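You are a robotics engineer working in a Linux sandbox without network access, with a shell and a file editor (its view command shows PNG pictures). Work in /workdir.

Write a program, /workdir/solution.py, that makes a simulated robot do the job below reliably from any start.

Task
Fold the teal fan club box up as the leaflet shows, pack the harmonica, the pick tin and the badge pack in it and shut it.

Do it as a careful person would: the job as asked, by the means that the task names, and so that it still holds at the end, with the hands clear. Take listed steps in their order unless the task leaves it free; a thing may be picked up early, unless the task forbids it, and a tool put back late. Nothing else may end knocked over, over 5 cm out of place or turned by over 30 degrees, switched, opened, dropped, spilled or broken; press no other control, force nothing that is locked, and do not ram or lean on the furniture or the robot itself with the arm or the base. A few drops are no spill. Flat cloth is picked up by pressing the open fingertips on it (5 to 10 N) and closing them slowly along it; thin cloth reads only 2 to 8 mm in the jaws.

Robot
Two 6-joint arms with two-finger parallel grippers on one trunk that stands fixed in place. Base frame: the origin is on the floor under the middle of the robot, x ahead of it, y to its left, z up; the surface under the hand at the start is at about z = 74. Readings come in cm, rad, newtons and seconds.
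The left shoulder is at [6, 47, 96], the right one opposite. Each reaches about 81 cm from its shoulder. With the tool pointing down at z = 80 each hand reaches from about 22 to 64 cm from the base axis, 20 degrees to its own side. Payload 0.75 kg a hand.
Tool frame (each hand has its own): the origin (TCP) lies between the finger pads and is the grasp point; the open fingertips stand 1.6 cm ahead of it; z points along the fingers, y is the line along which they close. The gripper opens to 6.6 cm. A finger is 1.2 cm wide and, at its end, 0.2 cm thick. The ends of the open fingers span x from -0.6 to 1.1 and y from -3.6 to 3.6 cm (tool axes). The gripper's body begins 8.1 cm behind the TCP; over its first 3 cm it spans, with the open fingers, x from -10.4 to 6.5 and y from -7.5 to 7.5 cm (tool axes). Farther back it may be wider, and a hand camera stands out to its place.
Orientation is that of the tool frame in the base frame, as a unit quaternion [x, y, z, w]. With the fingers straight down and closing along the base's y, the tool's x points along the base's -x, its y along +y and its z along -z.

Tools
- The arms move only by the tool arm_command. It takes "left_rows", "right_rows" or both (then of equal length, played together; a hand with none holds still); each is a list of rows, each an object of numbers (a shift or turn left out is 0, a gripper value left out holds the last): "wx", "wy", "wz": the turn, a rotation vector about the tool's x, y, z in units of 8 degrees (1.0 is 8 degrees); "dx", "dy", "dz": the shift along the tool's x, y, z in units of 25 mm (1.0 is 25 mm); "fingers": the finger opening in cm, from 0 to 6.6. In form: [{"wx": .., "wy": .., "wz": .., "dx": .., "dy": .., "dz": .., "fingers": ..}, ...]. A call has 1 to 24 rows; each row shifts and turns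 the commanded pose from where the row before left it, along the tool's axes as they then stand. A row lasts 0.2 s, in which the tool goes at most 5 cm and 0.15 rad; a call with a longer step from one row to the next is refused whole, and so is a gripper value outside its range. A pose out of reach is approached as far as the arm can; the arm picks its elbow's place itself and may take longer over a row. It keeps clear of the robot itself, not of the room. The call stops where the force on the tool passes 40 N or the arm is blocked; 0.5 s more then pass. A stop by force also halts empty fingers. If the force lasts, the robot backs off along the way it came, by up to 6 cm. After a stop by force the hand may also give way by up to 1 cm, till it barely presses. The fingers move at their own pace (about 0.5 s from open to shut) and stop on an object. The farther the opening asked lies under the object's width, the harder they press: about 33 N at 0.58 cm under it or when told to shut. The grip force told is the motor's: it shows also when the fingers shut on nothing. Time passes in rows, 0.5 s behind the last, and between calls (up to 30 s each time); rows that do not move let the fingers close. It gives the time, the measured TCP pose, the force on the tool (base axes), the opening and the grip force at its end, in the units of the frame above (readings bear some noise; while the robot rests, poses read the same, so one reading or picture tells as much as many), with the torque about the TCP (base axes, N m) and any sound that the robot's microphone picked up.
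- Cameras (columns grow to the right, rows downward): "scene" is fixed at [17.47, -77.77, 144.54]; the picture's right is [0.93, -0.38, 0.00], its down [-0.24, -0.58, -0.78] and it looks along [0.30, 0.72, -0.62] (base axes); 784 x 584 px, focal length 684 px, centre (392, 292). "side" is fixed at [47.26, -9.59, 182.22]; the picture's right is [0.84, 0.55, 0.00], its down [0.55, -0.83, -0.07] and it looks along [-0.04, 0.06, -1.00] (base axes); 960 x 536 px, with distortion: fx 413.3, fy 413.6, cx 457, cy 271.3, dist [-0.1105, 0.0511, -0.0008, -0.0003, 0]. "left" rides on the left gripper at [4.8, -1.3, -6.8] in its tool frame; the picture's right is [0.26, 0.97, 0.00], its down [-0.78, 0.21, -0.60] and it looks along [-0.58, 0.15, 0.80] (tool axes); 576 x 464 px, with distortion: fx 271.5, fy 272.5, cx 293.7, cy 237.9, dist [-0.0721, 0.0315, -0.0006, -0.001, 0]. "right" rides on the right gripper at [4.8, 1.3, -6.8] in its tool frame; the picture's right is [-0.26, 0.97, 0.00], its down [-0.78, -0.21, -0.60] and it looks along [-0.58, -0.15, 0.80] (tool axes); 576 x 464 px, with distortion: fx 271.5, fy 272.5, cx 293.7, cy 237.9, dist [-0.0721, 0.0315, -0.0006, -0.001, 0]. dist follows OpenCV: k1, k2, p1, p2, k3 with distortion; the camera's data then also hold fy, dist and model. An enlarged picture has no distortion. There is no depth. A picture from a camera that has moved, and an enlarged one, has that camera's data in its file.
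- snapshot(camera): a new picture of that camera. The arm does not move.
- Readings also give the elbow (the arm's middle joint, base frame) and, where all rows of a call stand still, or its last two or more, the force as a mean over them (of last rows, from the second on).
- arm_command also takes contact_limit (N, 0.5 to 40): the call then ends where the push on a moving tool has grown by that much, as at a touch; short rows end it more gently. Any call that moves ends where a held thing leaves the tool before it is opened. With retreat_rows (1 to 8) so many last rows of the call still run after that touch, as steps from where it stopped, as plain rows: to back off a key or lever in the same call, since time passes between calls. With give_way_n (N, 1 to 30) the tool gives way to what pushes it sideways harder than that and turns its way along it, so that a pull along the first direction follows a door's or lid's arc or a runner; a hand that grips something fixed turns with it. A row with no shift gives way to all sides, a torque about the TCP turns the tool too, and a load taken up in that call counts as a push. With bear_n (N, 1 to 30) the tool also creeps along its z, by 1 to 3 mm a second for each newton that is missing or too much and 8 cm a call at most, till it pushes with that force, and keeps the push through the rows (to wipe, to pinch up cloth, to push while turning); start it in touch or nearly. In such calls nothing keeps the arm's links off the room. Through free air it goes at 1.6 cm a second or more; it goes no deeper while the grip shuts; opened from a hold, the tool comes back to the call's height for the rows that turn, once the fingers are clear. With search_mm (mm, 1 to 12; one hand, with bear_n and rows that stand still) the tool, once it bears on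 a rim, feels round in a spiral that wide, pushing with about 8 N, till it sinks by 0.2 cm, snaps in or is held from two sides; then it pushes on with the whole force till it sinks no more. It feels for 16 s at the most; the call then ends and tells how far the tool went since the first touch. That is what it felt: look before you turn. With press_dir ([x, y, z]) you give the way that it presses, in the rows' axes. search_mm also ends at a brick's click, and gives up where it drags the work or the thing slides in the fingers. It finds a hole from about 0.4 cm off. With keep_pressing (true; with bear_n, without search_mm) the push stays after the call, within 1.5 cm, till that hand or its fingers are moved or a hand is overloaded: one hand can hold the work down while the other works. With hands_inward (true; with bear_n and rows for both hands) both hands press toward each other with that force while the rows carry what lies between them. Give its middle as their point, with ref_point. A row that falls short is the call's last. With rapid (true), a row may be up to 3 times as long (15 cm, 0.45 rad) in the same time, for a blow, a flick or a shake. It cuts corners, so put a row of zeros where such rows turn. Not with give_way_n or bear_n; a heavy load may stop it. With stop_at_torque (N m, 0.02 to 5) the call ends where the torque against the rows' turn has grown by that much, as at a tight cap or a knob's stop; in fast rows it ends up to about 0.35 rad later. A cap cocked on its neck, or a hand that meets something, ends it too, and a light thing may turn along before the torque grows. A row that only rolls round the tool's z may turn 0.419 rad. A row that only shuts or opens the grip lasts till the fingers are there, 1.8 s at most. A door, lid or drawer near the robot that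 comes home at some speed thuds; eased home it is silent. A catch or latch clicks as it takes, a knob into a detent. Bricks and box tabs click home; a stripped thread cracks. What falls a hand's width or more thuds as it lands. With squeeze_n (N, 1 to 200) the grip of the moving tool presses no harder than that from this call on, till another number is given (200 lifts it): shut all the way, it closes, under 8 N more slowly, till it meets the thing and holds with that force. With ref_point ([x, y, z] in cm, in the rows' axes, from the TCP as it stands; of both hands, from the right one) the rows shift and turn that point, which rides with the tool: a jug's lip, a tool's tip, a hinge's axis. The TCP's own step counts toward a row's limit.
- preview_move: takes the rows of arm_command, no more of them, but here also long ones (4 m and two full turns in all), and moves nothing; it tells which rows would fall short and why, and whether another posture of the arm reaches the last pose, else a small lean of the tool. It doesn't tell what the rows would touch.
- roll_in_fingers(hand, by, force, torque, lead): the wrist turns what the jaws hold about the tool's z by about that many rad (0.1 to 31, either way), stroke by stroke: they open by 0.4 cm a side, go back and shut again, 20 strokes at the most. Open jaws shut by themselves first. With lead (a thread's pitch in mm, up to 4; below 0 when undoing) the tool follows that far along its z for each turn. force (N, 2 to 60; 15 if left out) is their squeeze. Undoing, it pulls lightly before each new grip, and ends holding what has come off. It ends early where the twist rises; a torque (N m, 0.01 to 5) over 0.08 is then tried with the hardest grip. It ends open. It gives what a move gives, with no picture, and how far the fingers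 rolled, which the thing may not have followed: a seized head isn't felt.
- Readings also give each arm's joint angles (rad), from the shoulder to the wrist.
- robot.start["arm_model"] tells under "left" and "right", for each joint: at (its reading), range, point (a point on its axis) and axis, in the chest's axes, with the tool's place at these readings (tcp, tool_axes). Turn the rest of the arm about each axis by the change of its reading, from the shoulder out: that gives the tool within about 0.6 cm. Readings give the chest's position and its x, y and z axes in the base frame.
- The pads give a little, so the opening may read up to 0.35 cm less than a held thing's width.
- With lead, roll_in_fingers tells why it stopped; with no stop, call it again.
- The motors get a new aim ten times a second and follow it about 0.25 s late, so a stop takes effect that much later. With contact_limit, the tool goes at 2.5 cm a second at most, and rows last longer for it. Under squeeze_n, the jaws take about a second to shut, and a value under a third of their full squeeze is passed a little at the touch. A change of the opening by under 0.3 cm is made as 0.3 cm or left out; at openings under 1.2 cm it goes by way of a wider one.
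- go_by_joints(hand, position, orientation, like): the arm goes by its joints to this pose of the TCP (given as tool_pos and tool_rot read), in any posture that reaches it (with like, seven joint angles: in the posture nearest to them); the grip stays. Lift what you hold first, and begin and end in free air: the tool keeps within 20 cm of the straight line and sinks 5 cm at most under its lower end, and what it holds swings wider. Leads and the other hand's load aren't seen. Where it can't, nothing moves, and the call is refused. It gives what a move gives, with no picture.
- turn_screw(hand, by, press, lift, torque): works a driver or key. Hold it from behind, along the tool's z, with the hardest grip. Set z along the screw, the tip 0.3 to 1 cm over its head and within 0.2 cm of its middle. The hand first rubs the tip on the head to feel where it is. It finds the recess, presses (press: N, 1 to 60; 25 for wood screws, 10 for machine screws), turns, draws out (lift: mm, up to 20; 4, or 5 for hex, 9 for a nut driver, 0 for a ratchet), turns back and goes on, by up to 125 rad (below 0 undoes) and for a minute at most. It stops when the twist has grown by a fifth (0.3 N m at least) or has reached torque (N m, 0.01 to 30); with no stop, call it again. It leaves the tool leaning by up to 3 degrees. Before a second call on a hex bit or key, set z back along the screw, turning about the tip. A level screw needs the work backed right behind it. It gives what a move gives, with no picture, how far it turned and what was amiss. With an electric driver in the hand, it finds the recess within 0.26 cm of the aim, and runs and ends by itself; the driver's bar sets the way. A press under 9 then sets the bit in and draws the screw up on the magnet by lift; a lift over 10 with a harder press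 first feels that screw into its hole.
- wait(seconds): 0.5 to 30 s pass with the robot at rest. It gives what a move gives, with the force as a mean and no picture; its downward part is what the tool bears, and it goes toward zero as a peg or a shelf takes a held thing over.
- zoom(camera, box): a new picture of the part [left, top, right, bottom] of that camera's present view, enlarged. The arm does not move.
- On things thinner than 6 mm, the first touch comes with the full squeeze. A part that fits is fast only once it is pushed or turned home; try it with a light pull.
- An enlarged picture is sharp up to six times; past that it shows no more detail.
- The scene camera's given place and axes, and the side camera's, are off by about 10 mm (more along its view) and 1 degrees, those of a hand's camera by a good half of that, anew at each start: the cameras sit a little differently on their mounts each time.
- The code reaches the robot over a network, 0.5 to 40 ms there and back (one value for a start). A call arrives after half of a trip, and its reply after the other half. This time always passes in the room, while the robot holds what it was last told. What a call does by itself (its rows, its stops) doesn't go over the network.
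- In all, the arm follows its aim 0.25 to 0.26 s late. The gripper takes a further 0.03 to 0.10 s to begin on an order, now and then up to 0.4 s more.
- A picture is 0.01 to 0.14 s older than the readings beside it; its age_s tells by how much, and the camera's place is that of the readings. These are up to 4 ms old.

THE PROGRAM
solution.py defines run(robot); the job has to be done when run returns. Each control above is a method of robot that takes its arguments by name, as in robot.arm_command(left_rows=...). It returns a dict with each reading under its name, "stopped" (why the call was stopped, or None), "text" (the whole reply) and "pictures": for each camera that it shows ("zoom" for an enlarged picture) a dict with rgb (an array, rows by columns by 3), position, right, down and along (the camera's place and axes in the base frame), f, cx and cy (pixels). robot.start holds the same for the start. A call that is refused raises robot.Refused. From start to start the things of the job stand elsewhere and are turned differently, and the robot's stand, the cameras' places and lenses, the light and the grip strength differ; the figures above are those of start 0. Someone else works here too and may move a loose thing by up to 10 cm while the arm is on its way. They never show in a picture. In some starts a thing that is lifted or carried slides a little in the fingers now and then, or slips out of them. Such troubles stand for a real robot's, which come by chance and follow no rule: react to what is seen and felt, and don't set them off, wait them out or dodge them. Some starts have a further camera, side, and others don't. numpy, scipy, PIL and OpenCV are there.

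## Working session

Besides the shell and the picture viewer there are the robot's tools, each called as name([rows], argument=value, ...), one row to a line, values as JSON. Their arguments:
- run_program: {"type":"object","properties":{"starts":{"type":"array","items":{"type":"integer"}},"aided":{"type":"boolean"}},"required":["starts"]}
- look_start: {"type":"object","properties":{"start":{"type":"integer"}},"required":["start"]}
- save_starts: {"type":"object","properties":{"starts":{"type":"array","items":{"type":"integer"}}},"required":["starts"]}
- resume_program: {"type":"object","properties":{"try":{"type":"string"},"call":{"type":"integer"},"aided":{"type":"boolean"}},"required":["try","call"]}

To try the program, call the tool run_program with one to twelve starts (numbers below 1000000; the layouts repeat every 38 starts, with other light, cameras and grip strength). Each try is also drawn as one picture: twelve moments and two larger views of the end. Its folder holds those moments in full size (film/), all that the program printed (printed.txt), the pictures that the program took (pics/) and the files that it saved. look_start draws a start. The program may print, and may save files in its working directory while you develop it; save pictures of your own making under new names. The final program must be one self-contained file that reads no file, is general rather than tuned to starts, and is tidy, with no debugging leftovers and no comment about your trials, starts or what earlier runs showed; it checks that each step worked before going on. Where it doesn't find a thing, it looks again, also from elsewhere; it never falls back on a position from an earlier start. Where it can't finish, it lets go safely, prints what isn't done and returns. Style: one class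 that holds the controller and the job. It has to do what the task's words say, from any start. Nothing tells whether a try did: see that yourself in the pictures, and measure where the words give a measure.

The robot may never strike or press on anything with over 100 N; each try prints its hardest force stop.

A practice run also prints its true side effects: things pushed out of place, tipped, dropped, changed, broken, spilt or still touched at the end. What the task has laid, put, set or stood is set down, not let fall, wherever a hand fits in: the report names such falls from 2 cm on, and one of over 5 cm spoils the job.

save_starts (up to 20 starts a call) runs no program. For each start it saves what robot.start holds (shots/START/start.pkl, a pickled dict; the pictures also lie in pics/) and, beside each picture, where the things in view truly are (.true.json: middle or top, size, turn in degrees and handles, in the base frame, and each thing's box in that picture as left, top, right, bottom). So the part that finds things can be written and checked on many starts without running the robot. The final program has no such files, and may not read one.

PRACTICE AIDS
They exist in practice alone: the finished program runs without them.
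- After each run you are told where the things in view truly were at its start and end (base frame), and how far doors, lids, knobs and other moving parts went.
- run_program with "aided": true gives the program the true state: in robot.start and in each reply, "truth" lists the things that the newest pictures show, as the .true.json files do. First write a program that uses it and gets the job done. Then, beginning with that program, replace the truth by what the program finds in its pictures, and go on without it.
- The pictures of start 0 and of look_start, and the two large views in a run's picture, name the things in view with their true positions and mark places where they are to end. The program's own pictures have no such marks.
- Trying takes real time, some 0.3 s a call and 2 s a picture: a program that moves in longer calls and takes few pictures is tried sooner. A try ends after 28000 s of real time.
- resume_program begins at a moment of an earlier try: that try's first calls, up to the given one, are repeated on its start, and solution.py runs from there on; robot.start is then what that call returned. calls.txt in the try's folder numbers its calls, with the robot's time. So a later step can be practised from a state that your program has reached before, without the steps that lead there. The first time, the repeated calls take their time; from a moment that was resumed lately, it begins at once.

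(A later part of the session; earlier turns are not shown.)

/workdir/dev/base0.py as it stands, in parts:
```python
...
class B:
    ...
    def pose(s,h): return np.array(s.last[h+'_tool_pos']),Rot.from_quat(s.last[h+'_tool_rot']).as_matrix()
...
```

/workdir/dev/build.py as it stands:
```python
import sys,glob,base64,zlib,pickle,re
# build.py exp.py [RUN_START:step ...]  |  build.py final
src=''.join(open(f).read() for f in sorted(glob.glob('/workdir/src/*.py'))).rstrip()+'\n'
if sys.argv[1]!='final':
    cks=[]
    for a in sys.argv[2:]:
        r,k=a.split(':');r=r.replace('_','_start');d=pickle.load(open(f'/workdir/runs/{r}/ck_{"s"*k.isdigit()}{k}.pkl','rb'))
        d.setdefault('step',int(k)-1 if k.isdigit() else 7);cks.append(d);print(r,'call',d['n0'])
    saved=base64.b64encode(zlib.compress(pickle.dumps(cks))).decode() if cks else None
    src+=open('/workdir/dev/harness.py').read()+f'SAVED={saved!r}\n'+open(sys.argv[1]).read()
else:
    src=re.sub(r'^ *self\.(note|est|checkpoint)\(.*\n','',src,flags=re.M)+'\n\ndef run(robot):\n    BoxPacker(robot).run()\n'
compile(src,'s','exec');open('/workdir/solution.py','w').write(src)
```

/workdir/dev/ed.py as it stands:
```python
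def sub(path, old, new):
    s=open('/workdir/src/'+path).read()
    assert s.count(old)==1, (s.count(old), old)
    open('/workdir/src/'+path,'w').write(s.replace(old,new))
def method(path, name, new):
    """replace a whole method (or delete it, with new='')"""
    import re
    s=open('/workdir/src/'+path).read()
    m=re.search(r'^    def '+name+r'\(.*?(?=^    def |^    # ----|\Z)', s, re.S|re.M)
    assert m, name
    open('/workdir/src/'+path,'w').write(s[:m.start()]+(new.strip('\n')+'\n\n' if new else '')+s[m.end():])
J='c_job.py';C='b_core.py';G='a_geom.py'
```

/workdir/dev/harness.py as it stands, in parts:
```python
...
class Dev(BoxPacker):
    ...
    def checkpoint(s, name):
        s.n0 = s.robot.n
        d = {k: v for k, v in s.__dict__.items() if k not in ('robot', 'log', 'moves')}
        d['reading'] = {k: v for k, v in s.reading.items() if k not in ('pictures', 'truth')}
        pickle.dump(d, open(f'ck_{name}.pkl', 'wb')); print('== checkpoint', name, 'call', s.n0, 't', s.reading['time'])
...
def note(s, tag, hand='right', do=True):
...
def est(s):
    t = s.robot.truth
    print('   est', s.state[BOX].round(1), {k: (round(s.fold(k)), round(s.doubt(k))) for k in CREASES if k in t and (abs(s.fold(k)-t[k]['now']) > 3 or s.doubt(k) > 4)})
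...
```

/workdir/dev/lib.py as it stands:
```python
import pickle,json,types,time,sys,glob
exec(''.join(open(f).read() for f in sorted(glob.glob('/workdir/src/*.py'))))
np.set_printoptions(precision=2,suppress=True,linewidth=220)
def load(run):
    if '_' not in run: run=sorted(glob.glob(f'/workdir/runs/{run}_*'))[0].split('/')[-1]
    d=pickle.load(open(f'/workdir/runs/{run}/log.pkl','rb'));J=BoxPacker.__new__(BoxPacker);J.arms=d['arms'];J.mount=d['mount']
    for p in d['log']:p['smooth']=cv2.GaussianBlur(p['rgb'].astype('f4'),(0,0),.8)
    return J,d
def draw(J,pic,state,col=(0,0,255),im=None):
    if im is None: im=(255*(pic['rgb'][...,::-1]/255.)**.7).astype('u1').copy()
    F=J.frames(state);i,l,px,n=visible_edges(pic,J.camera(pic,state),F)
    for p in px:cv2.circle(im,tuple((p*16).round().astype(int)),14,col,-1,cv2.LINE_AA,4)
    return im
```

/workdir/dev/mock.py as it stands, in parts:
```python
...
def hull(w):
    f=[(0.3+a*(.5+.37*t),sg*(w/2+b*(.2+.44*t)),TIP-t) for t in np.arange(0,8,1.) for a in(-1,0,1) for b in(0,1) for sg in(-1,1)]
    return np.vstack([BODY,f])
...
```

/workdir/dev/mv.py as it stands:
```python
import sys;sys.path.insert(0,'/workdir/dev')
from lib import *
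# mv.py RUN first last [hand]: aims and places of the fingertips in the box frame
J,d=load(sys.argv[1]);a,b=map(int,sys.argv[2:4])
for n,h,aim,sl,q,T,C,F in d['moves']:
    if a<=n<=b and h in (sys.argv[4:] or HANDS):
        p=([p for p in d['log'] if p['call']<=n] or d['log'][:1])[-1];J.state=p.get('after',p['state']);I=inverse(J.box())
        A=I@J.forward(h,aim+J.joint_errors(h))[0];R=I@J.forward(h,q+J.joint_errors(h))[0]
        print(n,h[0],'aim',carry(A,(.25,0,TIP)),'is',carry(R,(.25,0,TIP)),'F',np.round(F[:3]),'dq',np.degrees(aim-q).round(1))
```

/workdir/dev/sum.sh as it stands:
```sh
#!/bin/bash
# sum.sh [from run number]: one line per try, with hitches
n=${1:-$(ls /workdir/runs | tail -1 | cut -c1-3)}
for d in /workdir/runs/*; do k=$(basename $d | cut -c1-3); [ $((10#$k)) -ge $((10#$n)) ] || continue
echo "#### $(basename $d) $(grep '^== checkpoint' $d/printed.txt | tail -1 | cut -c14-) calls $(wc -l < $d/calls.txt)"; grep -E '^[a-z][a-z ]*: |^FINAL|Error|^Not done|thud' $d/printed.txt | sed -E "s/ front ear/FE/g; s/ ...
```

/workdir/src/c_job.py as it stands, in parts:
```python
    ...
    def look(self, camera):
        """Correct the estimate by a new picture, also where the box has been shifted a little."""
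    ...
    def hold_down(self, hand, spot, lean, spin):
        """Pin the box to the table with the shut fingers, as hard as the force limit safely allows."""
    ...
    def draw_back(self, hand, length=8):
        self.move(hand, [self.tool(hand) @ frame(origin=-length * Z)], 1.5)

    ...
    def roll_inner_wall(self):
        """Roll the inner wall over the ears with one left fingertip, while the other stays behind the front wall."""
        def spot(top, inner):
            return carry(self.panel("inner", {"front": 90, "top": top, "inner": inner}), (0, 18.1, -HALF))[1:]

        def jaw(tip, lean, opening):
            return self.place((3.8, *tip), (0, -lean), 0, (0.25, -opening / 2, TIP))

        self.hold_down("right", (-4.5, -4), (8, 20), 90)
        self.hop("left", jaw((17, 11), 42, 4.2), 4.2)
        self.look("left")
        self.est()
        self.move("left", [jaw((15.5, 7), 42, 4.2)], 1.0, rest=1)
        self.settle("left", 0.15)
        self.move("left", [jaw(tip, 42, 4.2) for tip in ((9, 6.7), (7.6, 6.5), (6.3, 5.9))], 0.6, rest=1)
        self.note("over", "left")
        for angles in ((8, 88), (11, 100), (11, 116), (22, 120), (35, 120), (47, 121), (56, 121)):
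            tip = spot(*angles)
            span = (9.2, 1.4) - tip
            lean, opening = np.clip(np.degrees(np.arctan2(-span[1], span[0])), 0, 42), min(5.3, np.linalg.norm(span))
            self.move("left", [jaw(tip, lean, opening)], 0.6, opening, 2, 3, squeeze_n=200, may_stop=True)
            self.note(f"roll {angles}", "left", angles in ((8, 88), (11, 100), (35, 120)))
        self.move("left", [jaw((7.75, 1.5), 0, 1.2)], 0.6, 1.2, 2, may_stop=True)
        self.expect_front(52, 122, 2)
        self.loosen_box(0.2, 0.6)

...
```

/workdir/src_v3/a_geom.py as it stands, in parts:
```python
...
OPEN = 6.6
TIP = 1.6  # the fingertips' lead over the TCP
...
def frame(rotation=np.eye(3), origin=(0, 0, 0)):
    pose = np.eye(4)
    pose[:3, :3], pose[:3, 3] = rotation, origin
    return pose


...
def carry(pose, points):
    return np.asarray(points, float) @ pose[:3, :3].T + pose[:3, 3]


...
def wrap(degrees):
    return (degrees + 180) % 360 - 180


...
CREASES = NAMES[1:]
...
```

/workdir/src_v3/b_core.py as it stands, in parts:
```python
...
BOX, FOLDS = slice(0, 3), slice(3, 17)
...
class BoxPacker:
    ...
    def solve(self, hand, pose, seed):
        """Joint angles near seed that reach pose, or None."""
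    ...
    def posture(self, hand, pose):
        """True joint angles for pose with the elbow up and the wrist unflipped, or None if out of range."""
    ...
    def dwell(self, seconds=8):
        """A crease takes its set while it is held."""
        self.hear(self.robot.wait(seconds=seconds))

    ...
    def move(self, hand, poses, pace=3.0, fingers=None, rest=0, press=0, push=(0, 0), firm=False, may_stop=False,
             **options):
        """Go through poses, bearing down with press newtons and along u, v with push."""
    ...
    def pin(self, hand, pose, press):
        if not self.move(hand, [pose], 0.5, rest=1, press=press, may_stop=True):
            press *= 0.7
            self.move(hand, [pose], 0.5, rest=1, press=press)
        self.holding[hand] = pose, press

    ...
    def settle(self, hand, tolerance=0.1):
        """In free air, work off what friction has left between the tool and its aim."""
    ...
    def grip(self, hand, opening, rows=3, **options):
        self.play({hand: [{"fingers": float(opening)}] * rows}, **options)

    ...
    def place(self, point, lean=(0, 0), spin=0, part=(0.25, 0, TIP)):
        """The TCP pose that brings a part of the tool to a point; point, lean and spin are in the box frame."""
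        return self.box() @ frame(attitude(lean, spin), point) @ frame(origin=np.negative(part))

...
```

```bash
cd /workdir; cat > dev/p.sh <<'E'
#!/bin/bash
d=$(ls -d /workdir/runs/* | tail -1); [ -n "$1" ] && d=$(ls -d /workdir/runs/${1/_/_start}* | head -1); echo $d
grep -v '^$' $d/printed.txt | grep -v 'left the tool' | sed -E "s/np.float64//g; s/ front ear/FE/g; s/ back ear/BE/g; s/'//g; s/ +/ /g; s/\[ /[/g; s/; the commanded pose.*//; s/\(the readings.*//; s/([0-9])\.0([,)])/\1\2/g; s/([0-9])\. /\1 /g; s/ \{\}//; s/74\.[12], //; s/, /,/g" | cut -c1-${W:-200}
E
chmod +x dev/p.sh; dev/p.sh
```

```text
/workdir/runs/065_start10
 steered 429 (34.2,-9.6,1,0) {near: 87,nearFE: 83.6} aim [-10.13 -0.71 2.35] is [-9.98 -0.6 2.34] F [3 6 0.] w 0.2 21.5
 est [34.5 -9.8 0.2] {top: (5,1),inner: (51,1),near: (80,0),nearBE: (83,0),far: (91,0)}
 over 447 (34.3,-9.5,1,0) {front: 90.5,top: 5.3,inner: 87.3,near: 83.5,nearFE: 90.4,nearBE: 77.6,far: 84,farFE: 90.3} aim [3.8 7.86 4.49] is [3.94 7.78 4.74] F [-5 6 4.] w 4.22 0.1
 roll (8,88) 449 (34.3,-9.5,1,0) {inner: 104.4} aim [3.8 6.76 3.63] is [3.87 6.99 3.2 ] F [-3 5 5.] w 5.41 1.3
 roll (11,100) 451 (34.3,-9.5,1,0) {top: 7.7,inner: 111.8} aim [3.8 7.08 2.92] is [3.83 7.06 2.76] F [-4 5 4.] w 5.13 0.7
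 roll (35,120) 459 (34.4,-9.2,1,0) {top: 28.9,inner: 125.5,near: 86.7,nearBE: 72.9,far: 86.7} aim [3.8 7.87 1.79] is [3.69 7.92 1.55] F [3 -5 -1.] w 2.86 2.6
 pinched 467 (34.4,-9.4,1,0) {top: 58,inner: 121.0} aim [3.8 8.35 2 ] is [3.7 8.37 1.85] F [-2 2 -6.] w 0.88 8.8
== checkpoint rolled call 470 t 798.9
 look 471 (34.6,-9.4,74.3,1,1) {top: 59.6} aim [-9.51 6.79 9 ] is [-9.99 6.79 8.64] F [-1 -7 0.] w 6.6 0.0
 est [34.4 -9.6 0.1] {top: (52,2),nearBE: (83,0)}
 above 477 (34.7,-9.4,74.5,1,1) aim [-6.7 8.07 6.2 ] is [-6.7 8.12 6.17] F [1 1 -4.] w 0.0 16.9
 press 3 479 (34.8,-9.5,74.6,1,2) {inner: 119.1} aim [-6.7 8.07 5.1 ] is [-6.75 8.12 5.36] F [-2 -2 13.] w 0.0 16.4
 press 12 481 (34.8,-9.5,74.6,1,3) aim [-6.7 8.07 5.1 ] is [-6.74 8.15 5.35] F [-3 -2 23.] w 0.0 16.3
 NOTE call 482 right hand out of reach,approached as far as the arm can: row 1 (row 1: the arm would meet the robots body; short by 0.7 cm and 0.017 rad)
Traceback (most recent call last):
 File "solution.py",line 1731,in run
 try: experiment(j)
 ~~~~~~~~~~^^^
 File "solution.py",line 1779,in experiment
 j.move(right,[at(5.1)],0.5,rest=2,press=press,push=(0,-press/5),may_stop=True); j.note(fpress {press})
 ~~~~~~^^^^^^^^^^^^^^^^^^^^^^^^^^^^^^^^^^^^^^^^^^^^^^^^^^^^^^^^^^^^^^^^^^^^^^^^^^
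 File "solution.py",line 599,in move
 if self.play({hand: rows + [{"dx": 0}] * rest},**options):
 ~~~~~~~~~^^^^^^^^^^^^^^^^^^^^^^^^^^^^^^^^^^^^^^^^^^^^^^
 File "solution.py",line 1704,in play
 ok = BoxPacker.play(s,rows,**o)
 File "solution.py",line 515,in play
 raise Hitch("a pose was out of reach")
<run_path>.Hitch: a pose was out of reach
```

```bash
cd /workdir && cat > /tmp/e.py <<'E'
exec(open('/workdir/dev/ed.py').read())
sub(J,'''self.hold_down("right", (-4.5, -4), (8, 20), 90)''','''self.hold_down("right", (4, -4), (0, 20), 90)''')
sub(J,'''self.place((3.8, *tip)''','''self.place((-3.6, *tip)''')
E
python3 /tmp/e.py; cat > dev/e24.py <<'E'
VERBOSE=(7,8)
def experiment(j):
    def pinch(d): return j.place((-3.4,8.35,2.7),(33,0),0)@frame(origin=d*Z)
    def at(w,v=8.07): return j.place((6.8,v,w),(-8,0),90)
    j.roll_inner_wall()
    j.move('left',[pinch(0)],0.6,rest=2,may_stop=True)
    j.grip('left',0,4,squeeze_n=8); j.pin('left',pinch(0),4); j.note('pinched','left')
    j.move('right',[j.place((6,-4,9),(-8,15),90),j.place((8.5,2,9),(-8,8),90)],rest=1)
    j.move('right',[j.place((8.5,6,9),(-8,3),90)],fingers=OPEN,rest=2)
    j.checkpoint('rolled')
    j.look('right'); j.note('look'); j.est()
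    j.grip('right',0); j.move('right',[at(7)],1.5,rest=1); j.move('right',[at(6.2)],1.5,rest=1); j.settle('right'); j.note('above')
    for press in (3,12,20):
        j.move('right',[at(5.1)],0.5,rest=2,press=press,push=(0,-press/5),may_stop=True); j.note(f'press {press}')
    j.holding['right']=at(5.1),20
    if not j.clicks: j.dwell(); j.note('dwelt')
    if not j.clicks: j.move('left',[pinch(1.0)],0.3,rest=2,press=12,may_stop=True); j.note('stroke','left')
    if not j.clicks: j.move('right',[at(5.1)],0.5,rest=2,press=36,push=(0,-5),may_stop=True); j.note(f'shove')
    j.grip('left',3); j.note('open','left')
    j.move('right',[at(5.0)],0.5,rest=2,press=20,push=(0,-4),may_stop=True); j.dwell(); j.note('seated')
    j.draw_back('left',6); j.draw_back('right',8); j.note('free')
E
python3 dev/build.py dev/e24.py 063_10:straight && python3 dev/mock.py 10 | tail -8
```

```text
063_start10 call 422
Hitch: the right hand cannot reach [42.7 -1.4 82.7]
Traceback (most recent call last):
  File "<string>", line 1731, in run
  File "<string>", line 1775, in experiment
  File "<string>", line 598, in move
  File "<string>", line 583, in rows_for
  File "<string>", line 559, in trace
Hitch: the right hand cannot reach [42.7 -1.4 82.7] 452 41
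```

```bash
cd /workdir && sed -i 's/(-8,0),90/(-5,0),90/; s/(8.5,6,9),(-8,3)/(8,6,9),(-5,3)/; s/(8.5,2,9),(-8,8)/(8,2,9),(-5,8)/; s/^    j.roll_inner_wall()/    j.steer(np.array([34.5,-11.5,0]),"far")\n    j.roll_inner_wall()/' dev/e24.py && python3 dev/build.py dev/e24.py 063_10:straight && python3 dev/mock.py 10 | tail -8
```

```text
063_start10 call 422
MOCK call 464 after pinched hands/stand/table/card/items [ 1.85  1.94  5.78  2.96 22.1 ]
MOCK call 467 after look hands/stand/table/card/items [ 0.53  1.94  5.78  2.96 13.51]
MOCK call 469 after look hands/stand/table/card/items [ 0.37  1.94  5.78  2.96 13.09]
MOCK call 471 after above hands/stand/table/card/items [ 0.34  1.94  5.78  2.96 11.76]
MOCK call 472 after press 3 hands/stand/table/card/items [ 0.54  1.94  5.78  2.96 11.76]
MOCK call 475 after open hands/stand/table/card/items [ 0.56  1.94  5.78  2.96 11.66]
MOCK call 477 after seated hands/stand/table/card/items [ 0.97  1.08  6.87  4.24 11.66]
ok 478 69
```

```bash
cd /workdir && cat > /tmp/q.py <<'E'
import sys;sys.path.insert(0,'/workdir/dev')
from lib import *
J,d=load('063_start10');J.state=d['log'][-1]['state']*0
for box in ((36,-11,0),(37.3,-10,-4),(37.3,-12.3,-4),(34.7,-9.7,-4),(36,-11,10),(37.3,-10,6)):
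  J.state[BOX]=box;o=[]
  for tip,lean in (((17,11),42),((15.5,7),42),((9,6.7),42),((6.3,5.9),42),((5,5.2),42),((5,4.3),35),((5.5,3.5),30),((7.75,1.5),0)):
    T=J.place((-4.2,*tip),(0,-lean),180,(.25,2.1,TIP));q=J.solve('left',T,np.radians([50,30,100,50,35,180]));o.append(np.degrees(q)[[1,4,5]].round())
  q=J.posture('right',J.place((6.8,8.07,5.3),(-3,0),90))
  print(box,*o,None if q is None else np.degrees(q[1]).round())
E
python3 /tmp/q.py | sed 's/array//g; s/  */ /g'
```

```text
(36, -11, 0) [ 20. 30. 162.] [ 27. 28. 152.] [ 34. 25. 166.] [ 38. 24. 172.] [ 40. 24. 174.] [ 41. 26. 198.] [ 42. 29. 210.] [ 52. 65. 242.] 59.0
(37.3, -10, -4) [ 22. 36. 162.] [ 29. 34. 154.] [ 35. 31. 165.] [ 39. 30. 170.] [ 41. 29. 172.] [ 42. 30. 191.] [ 42. 32. 202.] [ 52. 65. 236.] None
(37.3, -12.3, -4) [ 24. 35. 165.] [ 31. 33. 158.] [ 37. 30. 171.] [ 41. 30. 176.] [ 43. 29. 178.] [ 44. 31. 197.] [ 45. 34. 207.] [ 56. 70. 237.] 59.0
(34.7, -9.7, -4) [ 20. 34. 159.] [ 27. 32. 149.] [ 32. 28. 161.] [ 36. 27. 166.] [ 38. 27. 167.] [ 39. 27. 189.] [ 40. 29. 201.] [ 49. 62. 238.] 59.0
(36, -11, 10) [ 16. 18. 160.] [ 24. 18. 141.] [ 32. 14. 165.] [ 36. 14. 175.] [ 39. 14. 179.] [ 40. 17. 217.] [ 41. 22. 230.] [ 52. 65. 254.] 59.0
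(37.3, -10, 6) [ 18. 24. 161.] [ 25. 23. 147.] [ 32. 20. 165.] [ 36. 19. 172.] [ 39. 19. 175.] [ 40. 21. 204.] [ 41. 25. 218.] [ 51. 65. 248.] None
```

```bash
cd /workdir && cat > /tmp/q.py <<'E'
import sys;sys.path.insert(0,'/workdir/dev')
from lib import *
from scipy.spatial import cKDTree
src=open('/workdir/dev/mock.py').read();exec(src[src.index('def cub'):src.index('JOB=[]')].replace('BODY','HB'))
J,d=load('063_start5');J.state=d['log'][-1]['state']*0;J.state[BOX]=35,-11.5,0
for lu,lw,la in ((-3.9,1.5,20),(-4.3,2.2,20),(-5.2,2.2,5),(-3.4,2.7,33)):
  L=J.place((lu,8.35,lw),(la,0),0);TL=cKDTree(carry(L,hull(1.0)));print('left',lu,lw,la)
  for b in (8,14,20,26):
    o=[]
    for a in (-14,-20,-26,-32):
      for sp in (-90,-105):
        T=J.place((6.8,8.1,5.4),(a,b),sp);q=J.posture('right',T)
        o.append(f"{TL.query(carry(T,hull(0)))[0].min():.1f}/{'--' if q is None else int(np.degrees(q[1]))}")
    print('  b',b,*o)
E
python3 /tmp/q.py
```

```text
left -3.9 1.5 20
  b 8 0.2/56 0.4/56 1.2/-- 0.8/62 2.4/-- 2.0/-- 3.7/-- 3.3/--
  b 14 0.2/52 0.4/52 1.2/58 1.1/57 2.4/-- 2.2/-- 3.6/-- 3.4/--
  b 20 0.4/50 0.4/49 1.3/54 1.3/54 2.5/59 2.5/59 3.7/-- 3.6/--
  b 26 0.3/48 0.6/47 1.4/52 1.6/52 2.6/57 2.8/56 3.8/62 3.9/62
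left -4.3 2.2 20
  b 8 0.2/56 0.4/56 1.3/-- 0.9/62 2.6/-- 2.2/-- 3.8/-- 3.4/--
  b 14 0.2/52 0.3/52 1.3/58 1.2/57 2.6/-- 2.4/-- 3.8/-- 3.6/--
  b 20 0.5/50 0.5/49 1.4/54 1.5/54 2.6/59 2.6/59 3.8/-- 3.8/--
  b 26 0.2/48 0.7/47 1.5/52 1.7/52 2.8/57 2.9/56 4.0/62 4.0/62
left -5.2 2.2 5
  b 8 0.2/56 0.2/56 0.3/-- 0.2/62 0.3/-- 0.4/-- 1.4/-- 1.0/--
  b 14 0.3/52 0.2/52 0.3/58 0.1/57 0.4/-- 0.4/-- 1.5/-- 1.3/--
  b 20 0.2/50 0.3/49 0.3/54 0.4/54 0.4/59 0.6/59 1.5/-- 1.6/--
  b 26 0.4/48 0.2/47 0.3/52 0.1/52 0.4/57 0.8/56 1.6/62 1.9/62
left -3.4 2.7 33
  b 8 1.6/56 1.1/56 2.8/-- 2.3/62 4.1/-- 3.6/-- 5.3/-- 4.9/--
  b 14 1.6/52 1.4/52 2.8/58 2.5/57 4.1/-- 3.8/-- 5.3/-- 5.0/--
  b 20 1.7/50 1.7/49 2.9/54 2.8/54 4.1/59 4.0/59 5.4/-- 5.3/--
  b 26 1.7/48 2.0/47 3.0/52 3.2/52 4.2/57 4.4/56 5.5/62 5.6/62
```

```bash
cd /workdir && sed -i 's/def at(w,v=8.07): .*/def at(w,v=8.12): return j.place((6.8,v,w),(-19,13),-90)/; s/^    j.move(.right.,\[j.place((6,-4,9).*//; s/^    j.move(.right.,\[j.place((8,6,9).*/    j.move("right",[j.place((5,-4,8),(-8,20),-90),j.place((7,3,8),(-19,13),-90)],fingers=OPEN,rest=2)/; s/34.5,-11.5/35,-11.5/' dev/e24.py && cat > /tmp/e.py <<'E'
exec(open('/workdir/dev/ed.py').read())
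sub(J,'''self.hold_down("right", (4, -4), (8, 20), 90)''' if 0 else '''self.hold_down("right", (4, -4), (0, 20), 90)''','''self.hold_down("right", (2, -5), (0, 25), -90)''')
E
python3 /tmp/e.py; python3 dev/build.py dev/e24.py 063_10:straight && python3 dev/mock.py 10 | tail -8
```

```text
063_start10 call 422
MOCK call 449 after steered hands/stand/table/card/items [99.    6.65  4.66  3.52  0.88]
MOCK call 453 after over hands/stand/table/card/items [99.    6.63  4.66  0.37  2.92]
MOCK call 454 after roll (8, 88) hands/stand/table/card/items [99.    6.61  4.66  0.29  3.13]
MOCK call 455 after roll (11, 100) hands/stand/table/card/items [99.    6.61  4.66  0.16  3.82]
MOCK call 457 after roll (22, 120) hands/stand/table/card/items [99.    6.61  4.66  0.12  7.34]
MOCK call 458 after roll (35, 120) hands/stand/table/card/items [ 5.91  6.61  4.66  0.34 22.1 ]
MOCK call 460 after roll (56, 121) hands/stand/table/card/items [ 3.63  6.61  4.66  0.09 22.1 ]
ok 478 73
```

resume_program(try="063_start10", call=422, aided=true)

```text
start 10: the program ran to its end; ended at 839 s after 74 calls; force stops 0; side effects: none; picture: runs/066_start10/film.png
truly, at the start (base frame, cm): teal fan club box middle [44.3, -13.4, 74.1], turned 152.0 degrees; harmonica middle [51.1, 35.7, 75.8], turned -174.0 degrees; teal fan club box inside top [44.2, -13.6, 74.3], turned 152.0 degrees; pick tin middle [51.9, 27.7, 75.8], turned -174.0 degrees; badge pack middle [52.9, 18.3, 75.9], turned -174.0 degrees; teal fan club box right side middle [34.9, -8.4, 74.1], turned to -0.0 degrees (shut 90.0, open 0.0); teal fan club box right back ear middle [29.7, -18.2, 74.1], turned to 0.0 degrees (shut 90.0, open 0.0); teal fan club box right front ear middle [40.2, 1.5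, 74.1], turned to -0.0 degrees (shut 90.0, open 0.0); teal fan club box back wall middle [39.1, -23.3, 74.1], turned to -0.0 degrees (shut 90.0, open 0.0); teal fan club box front wall middle [49.6, -3.5, 74.1], turned to -0.0 degrees (shut 90.0, open 0.0); picking board middle [52.0, 26.3, 74.4], turned -174.0 degrees; teal fan club box wall top middle [50.9, -1.0, 74.1], turned to -0.0 degrees (shut 90.0, open 0.0); teal fan club box inner wall middle [52.2, 1.4, 74.1], turned to 0.0 degrees (shut 90.0, open 0.0); teal fan club box right lid wing middle [25.4, -28.5, 74.1], turned to 0.0 degrees (shut 90.0, open 0.0); teal fan club box left side middle [53.7, -18.4, 74.1], turned to -0.0 degrees (shut 90.0, open 0.0); teal fan club box lid middle [34.1, -32.7, 74.1], turned to 0.0 degrees (shut 90.0, open 0.0)
truly, at the end (base frame, cm): teal fan club box middle [35.6, -11.2, 74.1], turned 179.0 degrees; harmonica middle [51.1, 35.7, 75.8], turned -174.0 degrees; teal fan club box inside top [35.6, -11.4, 74.3], turned 179.0 degrees; pick tin middle [51.9, 27.7, 75.8], turned -174.0 degrees; badge pack middle [52.9, 18.3, 75.9], turned -174.0 degrees; teal fan club box right front ear middle [30.6, -2.8, 76.6], turned to 89.6 degrees (shut 90.0, open 0.0); teal fan club box wall top middle [35.8, -2.9, 79.1], turned to 92.5 degrees (shut 90.0, open 0.0); teal fan club box front wall middle [35.8, -2.5, 76.7], turned to 89.4 degrees (shut 90.0, open 0.0); teal fan club box inner wall middle [35.7, -3.2, 76.7], turned to 86.7 degrees (shut 90.0, open 0.0); teal fan club box right side middle [27.5, -11.1, 76.7], turned to 91.5 degrees (shut 90.0, open 0.0); teal fan club box left front ear middle [41.0, -3.0, 76.7], turned to 89.6 degrees (shut 90.0, open 0.0);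 teal fan club box left side middle [43.8, -11.4, 76.7], turned to 89.7 degrees (shut 90.0, open 0.0); teal fan club box right back ear middle [30.0, -20.4, 76.6], turned to 70.6 degrees (shut 90.0, open 0.0); teal fan club box left back ear middle [41.3, -21.3, 76.7], turned to 53.5 degrees (shut 90.0, open 0.0); teal fan club box back wall middle [35.4, -22.4, 74.2], turned to 0.0 degrees (shut 90.0, open 0.0); fan club box leaflet middle [74.1, -12.8, 87.3], turned -100.0 degrees
truly, parts that move: teal fan club box right side turns from 90 (shut) to 0 (open) degrees: -0 at the start, -0 to 91.5 on the way, 91.5 at the end; teal fan club box right back ear turns from 90 (shut) to 0 (open) degrees: 0 at the start, 0 to 81.9 on the way, 70.6 at the end; teal fan club box right front ear turns from 90 (shut) to 0 (open) degrees: -0 at the start, -0 to 90 on the way, 89.6 at the end; teal fan club box back wall turns from 90 (shut) to 0 (open) degrees: -0 at the start, -0.8 to 0.3 on the way, 0 at the end; teal fan club box front wall turns from 90 (shut) to 0 (open) degrees: -0 at the start, -0 to 90.5 on the way, 89.4 at the end; teal fan club box wall top turns from 90 (shut) to 0 (open) degrees: -0 at the start, -0 to 94 on the way, 92.5 at the end; teal fan club box inner wall turns from 90 (shut) to 0 (open) degrees: 0 at the start, 0 to 124.5 on the way, 86.7 at the end; teal fan club box right lid wing turns from 90 (shut) to 0 (open) degrees: 0 at the start, 0 to 0 on the way, 0 at the end
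```

```bash
cd /workdir; dev/p.sh
```

```text
/workdir/runs/066_start10
 steered 429 (35.2,-11.3,0,0) aim [7.8 -2.42 2.35] is [7.81 -2.39 2.27] F [5 5 -3.] w 0.2 21.8
 est [35 -11.5 -0.3] {top: (5,1),inner: (51,1),far: (87,0),farBE: (83,0)}
 over 448 (35.6,-11.2,1,0) {front: 89.6,top: 5.6,inner: 88.9,near: 82.5,nearFE: 89.5,far: 92,farFE: 89.6,farBE: 75.8} aim [-3.6 7.86 4.49] is [-3.43 7.8 4.65] F [-2 6 4.] w 4.22 0.3
 roll (8,88) 450 (35.6,-11.2,1,0) {inner: 101.2} aim [-3.6 6.76 3.63] is [-3.5 6.94 3.32] F [-2 4 3.] w 5.34 0.6
 roll (11,100) 452 (35.6,-11.2,1,0) {top: 7.8,inner: 111.3} aim [-3.6 7.08 2.92] is [-3.55 7.05 2.67] F [-0 1 5.] w 5.34 0.6
 roll (35,120) 456 (35.6,-11.2,1,0) {top: 31.3,inner: 118.5,near: 85.9,far: 88.2,farBE: 72.9} aim [-3.6 7.87 1.79] is [-3.62 7.43 2.05] F [-3 6 8.] w 2.82 3.6
 pinched 469 (35.7,-11.1,1,0) {top: 58.8,inner: 120.6,near: 87.8} aim [-3.4 8.35 2.7 ] is [-3.86 8.4 2.01] F [3 -7 -6.] w 0.85 14.0
== checkpoint rolled call 470 t 802.4
 look 471 (35.6,-11.1,-1,0) {nearBE: 70.6,farBE: 53.5} aim [6.65 3 8.01] is [6.36 3.12 7.66] F [-7 -6 0.] w 6.6 0.1
 est [35.3 -11.4 -1.4] {top: (52,2),nearBE: (83,0),farBE: (83,0)}
 above 478 (35.6,-11.1,-1,0) aim [6.8 8.12 6.2 ] is [6.81 8.22 6.24] F [10 9 -1.] w 0.0 16.3
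 press 3 480 (35.6,-11.1,74.3,-1,1) aim [6.8 8.12 5.1 ] is [6.73 8.13 5.51] F [-0 -1 13.] w 0.0 16.1
 press 12 482 (35.6,-11.1,74.3,-1,1) {top: 60.5,inner: 119.0} aim [6.8 8.12 5.1 ] is [6.75 8.12 5.49] F [-6 -5 22.] w 0.0 16.6
 press 20 484 (35.6,-11.1,-1,1) aim [6.8 8.12 5.1 ] is [6.77 8.08 5.48] F [-10 -6 29.] w 0.0 16.6
 dwelt 486 (35.6,-11.1,-1,1) {top: 69.7,inner: 110.4} aim [6.8 8.12 5.1 ] is [6.8 8.04 5.4 ] F [-6 -3 30.] w 0.0 16.9
 NOTE call 487 heard: click,click
 stroke 488 (35.6,-11.1,-1,0) {top: 79.5,inner: 100.9} aim [-2.86 8.35 1.86] is [-4.05 8.39 1.92] F [-11 17 28.] w 0.88 14.3
 open 490 (35.6,-11.1,-1,0) {top: 84.6,inner: 95.8,near: 91.5} aim [-2.86 8.35 1.86] is [-2.87 8.58 1.6 ] F [-3 6 21.] w 2.82 0.0
 seated 493 (35.6,-11.1,-1,0) {top: 94,inner: 86.6,far: 89.7} aim [6.8 8.12 5 ] is [6.79 7.9 5.1 ] F [-0 2 31.] w 0.0 16.4
 free 496 (35.6,-11.2,-1,0) {top: 92.5} aim [9.49 6.12 12.42] is [9.5 6.15 12 ] F [-8 -8 0.] w 0.0 16.1
```

```bash
cd /workdir && python3 dev/mv.py 063_start8 47 51; python3 dev/mv.py 063_start11 314 319; python3 dev/mv.py 063_start11 105 112; cat runs/*/printed.txt | grep -o 'NOTE.*reach.*' | sed -E 's/[0-9.]+/N/g' | sort | uniq -c | cut -c1-250; sed -n '48,50p' runs/063_start8/calls.txt
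```

```text
47 r aim [11.05 -0.1   0.01] is [11.02 -0.16  0.16] F [ 3.  4. 18.] dq [ 0.1  0.2 -0.  -0.1 -0.2  0.3]
51 r aim [10.18 -0.1   1.71] is [10.92  0.09  1.76] F [-1.  1. 18.] dq [   0.6    1.2    9.6 -111.6   20.9  112.4]
314 r aim [ 0.84 14.95  0.04] is [ 0.9  14.8   0.19] F [ -9. -10.  21.] dq [ 0.2  0.3 -0.4 -0.5  0.1 -0.3]
315 r aim [ 0.84 17.97  0.04] is [ 1.79 17.38  0.27] F [-3. -6. 16.] dq [ 1.   0.4 -0.3  0.2  0.4 -0.5]
319 r aim [ 0.84 17.97  0.04] is [ 1.76 17.41  0.27] F [2. 2. 0.] dq [ 1.   0.4 -0.3  0.1  0.4 -0.5]
105 r aim [ 9.97 -0.04  0.19] is [ 9.97 -0.03  0.2 ] F [ 4.  3. 22.] dq [-0.  -0.1  0.2  0.  -0.3  0.1]
112 r aim [ 8.9  -0.04  2.41] is [9.75 0.05 2.16] F [0. 0. 4.] dq [   1.4    0.5   10.7 -110.6   17.3  112.1]
     13 NOTE call N right hand out of reach, approached as far as the arm can: row N (row N: joint N at its end (N is at the shoulder); short by N cm and N rad)
      6 NOTE call N right hand out of reach, approached as far as the arm can: row N (row N: the arm can't take that pose from this posture; short by N cm and N rad)
     11 NOTE call N right hand out of reach, approached as far as the arm can: row N (row N: the arm would meet the robot's body; short by N cm and N rad)
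48 78.5 s arm_command
49 78.5 s snapshot
50 79.2 s go_by_joints
```

```bash
cd /workdir && cat dev/retrack.py; dev/sum.sh 063 | head -70
```

```text
import sys;sys.path.insert(0,'/workdir/dev')
from lib import *
# retrack.py RUN call [name:mean:spread ...]
J,d=load(sys.argv[1]);ims=[]
for c in sys.argv[2].split(','):
    p=min(d['log'],key=lambda p:abs(p['call']-int(c)))
    J.state,J.cover=p['state'].copy(),p['cover'].copy()
    for a in sys.argv[3:]:
        n,m,s=a.split(':');J.expect(n,float(m),float(s))
    t=time.time();n=J.track(p)
    print(p['call'],p['camera'],n,J.state[:3],{k:(round(float(J.fold(k)),1),round(float(J.doubt(k)),1),k in p['truth'] and round(p['truth'][k]['now'])) for k in CREASES if abs(J.fold(k))>2},round(time.time()-t,1))
    ims.append(cv2.resize(draw(J,p,J.state),(576,464)))
cv2.imwrite('/tmp/a.png',np.hstack(ims))
#### 063_start0  straight call 676 t 1062.1 calls 685
lock the front wall: the tabs did not click into their slots
lock the front wall: the box is not as expected
lock the front wall: the box is not as expected
lock the front wall: the box is not as expected
#### 063_start1  s7 call 435 t 755.4 calls 488
raise the front wall: the box is not as expected
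raise the front wall: the box is not as expected
raise the front wall: the box is not as expected
raise the front wall: the box is not as expected
#### 063_start10  rolled call 462 t 791.8 calls 606
see the blank: the box is not as expected
lock the front wall: the tabs did not click into their slots
lock the front wall: the box is not as expected
lock the front wall: the box is not as expected
lock the front wall: the box is not as expected
#### 063_start11  straight call 898 t 1398.2 calls 908
fold up the far side: a pose was out of reach
fold up the far side: a pose was out of reach
fold up the far side: a pose was out of reach
crease the inner wall: a pose was out of reach
lock the front wall: the tabs did not click into their slots
lock the front wall: the box is not as expected
lock the front wall: the box is not as expected
lock the front wall: the box is not as expected
#### 063_start2  s14 call 771 t 1311.7 calls 962
raise the back wall: the lid does not stay up
pack the harmonica: the box is not as expected
pack the harmonica: the box is not as expected
pack the harmonica: the box is not as expected
pack the harmonica: the box is not as expected
#### 063_start3  s13 call 751 t 1263.5 calls 920
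raise the back wall: the lid does not stay up
raise the back wall: the lid does not stay up
raise the back wall: the lid does not stay up
raise the back wall: the lid does not stay up
#### 063_start4  s13 call 860 t 1378.7 calls 1026
raise the back wall: the lid does not stay up
raise the back wall: the lid does not stay up
raise the back wall: the lid does not stay up
raise the back wall: the lid does not stay up
#### 063_start5  straight call 693 t 1087.3 calls 705
lock the front wall: the tabs did not click into their slots
lock the front wall: the box is not as expected
lock the front wall: the box is not as expected
lock the front wall: the box is not as expected
#### 063_start6  straight call 761 t 1198.4 calls 774
lock the front wall: the tabs did not click into their slots
lock the front wall: the box is not as expected
lock the front wall: the left hand was stopped
lock the front wall: the left hand was stopped
#### 063_start7  s14 call 730 t 1235.9 calls 903
pack the harmonica: the box is not as expected
pack the harmonica: the box is not as expected
pack the harmonica: the harmonica does not lie in the box
pack the harmonica: the harmonica is out of reach
#### 063_start8  s1 call 17 t 24.9 calls 114
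fold up the far side: a pose was out of reach
fold up the far side: a pose was out of reach
fold up the far side: the box is not as expected
fold up the far side: the right hand cannot reach [ 42.7 -15.8  76.6]
#### 063_start9  straight call 752 t 1168.0 calls 760
lock the front wall: the tabs did not click into their slots
lock the front wall: the left hand was stopped
lock the front wall: the box is not as expected
lock the front wall: the box is not as expected
#### 064_start10  rolled call 462 t 795.8 calls 481
#### 065_start10  rolled call 470 t 798.9 calls 482
#### 066_start10  rolled call 470 t 802.4 calls 496
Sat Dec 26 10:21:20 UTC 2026
```

```bash
cd /workdir && cat > dev/rej.py <<'E'
import sys;sys.path.insert(0,'/workdir/dev')
from lib import *
# rej.py RUNPREFIX: the pictures that the tracker rejected, with the prior's errors
import os
for r in sorted(glob.glob(f'/workdir/runs/{sys.argv[1]}*')):
    if not os.path.exists(r+'/log.pkl'): continue
    r=r.split('/')[-1];d=pickle.load(open(f'/workdir/runs/{r}/log.pkl','rb'))
    for p in d['log']:
        if p.get('n',True) is False:
            t=p['truth'];b=t.get('box');s=p['state'];sd=np.sqrt(np.diag(p['cover']))
            e=b and np.round([s[0]-b['centre'][0],s[1]-b['centre'][1],wrap(s[2]-b['yaw']-180)],1)
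            print(r[4:],p['call'],p['camera'],e,{k.replace(' front ear','FE').replace(' back ear','BE'):(round(s[3+i]),round(t[k]['now']),round(sd[3+i])) for i,k in enumerate(CREASES) if k in t and abs(s[3+i]-t[k]['now'])>4+2*sd[3+i]})
E
python3 dev/rej.py 063 | sed "s/'//g; s/  */ /g; s/, /,/g" | cut -c1-150
```

```text
start0 558 right [-0.3 0.1 1.2] {front: (63,51,2),inner: (117,63,3)}
start0 621 left [-0.3 0.2 1.3] {front: (61,50,1),inner: (117,62,3),farFE: (90,83,1)}
start0 685 left [-0.2 0.6 0.8] {front: (69,47,1),inner: (132,57,2),nearBE: (79,63,0),farFE: (90,83,1),farBE: (82,66,0)}
start1 437 right [0.5 0.2 0.7] {}
start1 456 left [0.3 0.1 0.9] {front: (9,0,1),inner: (70,51,3)}
start1 474 right [0.4 0. 1.1] {front: (8,0,1),inner: (79,50,3),farBE: (85,79,0)}
start1 488 right [ 0.4 -0. 1.1] {front: (7,0,1),inner: (105,50,2),farBE: (85,79,0)}
start10 16 right [-0.7 -0.1 -0.5] {}
start10 571 right [ 0.1 0.6 -2.8] {top: (53,39,2),inner: (122,70,20)}
start10 576 right [-0.5 -0.2 0.1] {front: (89,51,2),top: (52,39,2),inner: (128,70,3)}
start10 586 right [-0.5 -0.2 0.1] {top: (52,39,2),inner: (128,70,20)}
start10 591 right [-0.5 -0.2 0.1] {front: (89,51,2),top: (52,39,2),inner: (128,70,3)}
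start10 601 right [-0.5 -0.2 0.1] {top: (52,39,2),inner: (128,70,20)}
start10 606 right [-0.2 0.8 -0.4] {front: (87,51,2),top: (51,39,2),inner: (129,70,2)}
start11 703 right [-0.2 -0.6 -0.8] {top: (53,72,2)}
start11 768 right [ 0.2 -1.2 1.7] {front: (90,123,2),inner: (122,3,2),near: (88,40,2),nearFE: (90,150,2),far: (88,40,2),farFE: (90,150,2)}
start11 782 right [ 1.1 -3.1 -0.3] {top: (52,62,2),inner: (122,5,20),near: (88,58,2),far: (88,58,2)}
start11 837 left [-0.1 -0.5 -0.6] {front: (80,72,1),top: (54,62,2),inner: (175,5,2)}
start11 908 left [-0.2 0.9 -0.3] {top: (52,62,1),inner: (127,5,2),nearBE: (80,65,0),farBE: (83,67,0)}
start2 801 left [0.8 5.1 6.5] {}
start2 813 right [0.8 5.1 6.5] {}
start2 853 left [1.2 5.4 7.1] {}
start2 909 left [1.4 5.7 7.7] {}
start2 921 right [1.4 5.7 7.7] {}
start2 962 left [1.1 5.2 7.7] {}
start5 573 left [-0.2 0.1 -0.4] {top: (50,35,1),inner: (149,73,1),nearFE: (89,83,1)}
start5 588 right [-1.5 -2.4 6.6] {top: (50,34,1),inner: (149,71,20),near: (85,74,1),nearFE: (89,81,1),nearBE: (81,65,0),farBE: (83,67,0)}
start5 636 left [-0.2 0.1 -0.4] {top: (48,34,1),inner: (158,71,1),nearFE: (89,82,1),nearBE: (81,65,0),farBE: (83,67,0)}
start5 705 left [-0.1 0.1 -0.5] {top: (47,34,1),inner: (156,71,1),nearFE: (90,82,1),nearBE: (81,65,0),farBE: (83,67,0)}
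start6 647 right [-0.5 1.3 -1.2] {front: (93,74,1),inner: (122,34,2),far: (90,79,2)}
start6 661 right [-0.7 3. -2.2] {inner: (122,37,20),far: (90,80,2)}
start7 753 left [-0.7 6.3 7.1] {top: (92,84,0),inner: (88,95,0)}
start7 806 left [-0.7 6.2 6.2] {top: (92,84,0),inner: (88,95,0)}
start7 818 right [-0.7 6.2 6.2] {top: (92,84,0),inner: (88,95,0)}
start8 89 right [ 0.5 -0.5 -0.2] {}
start9 693 left [0.3 0.6 0.7] {top: (51,41,1),inner: (147,73,1),nearFE: (90,82,1),nearBE: (83,66,0),farBE: (85,79,0)}
start9 760 left [0.2 0.6 0.6] {top: (50,41,1),inner: (150,71,1),nearFE: (90,82,1),nearBE: (83,66,0),farBE: (85,79,0)}
```

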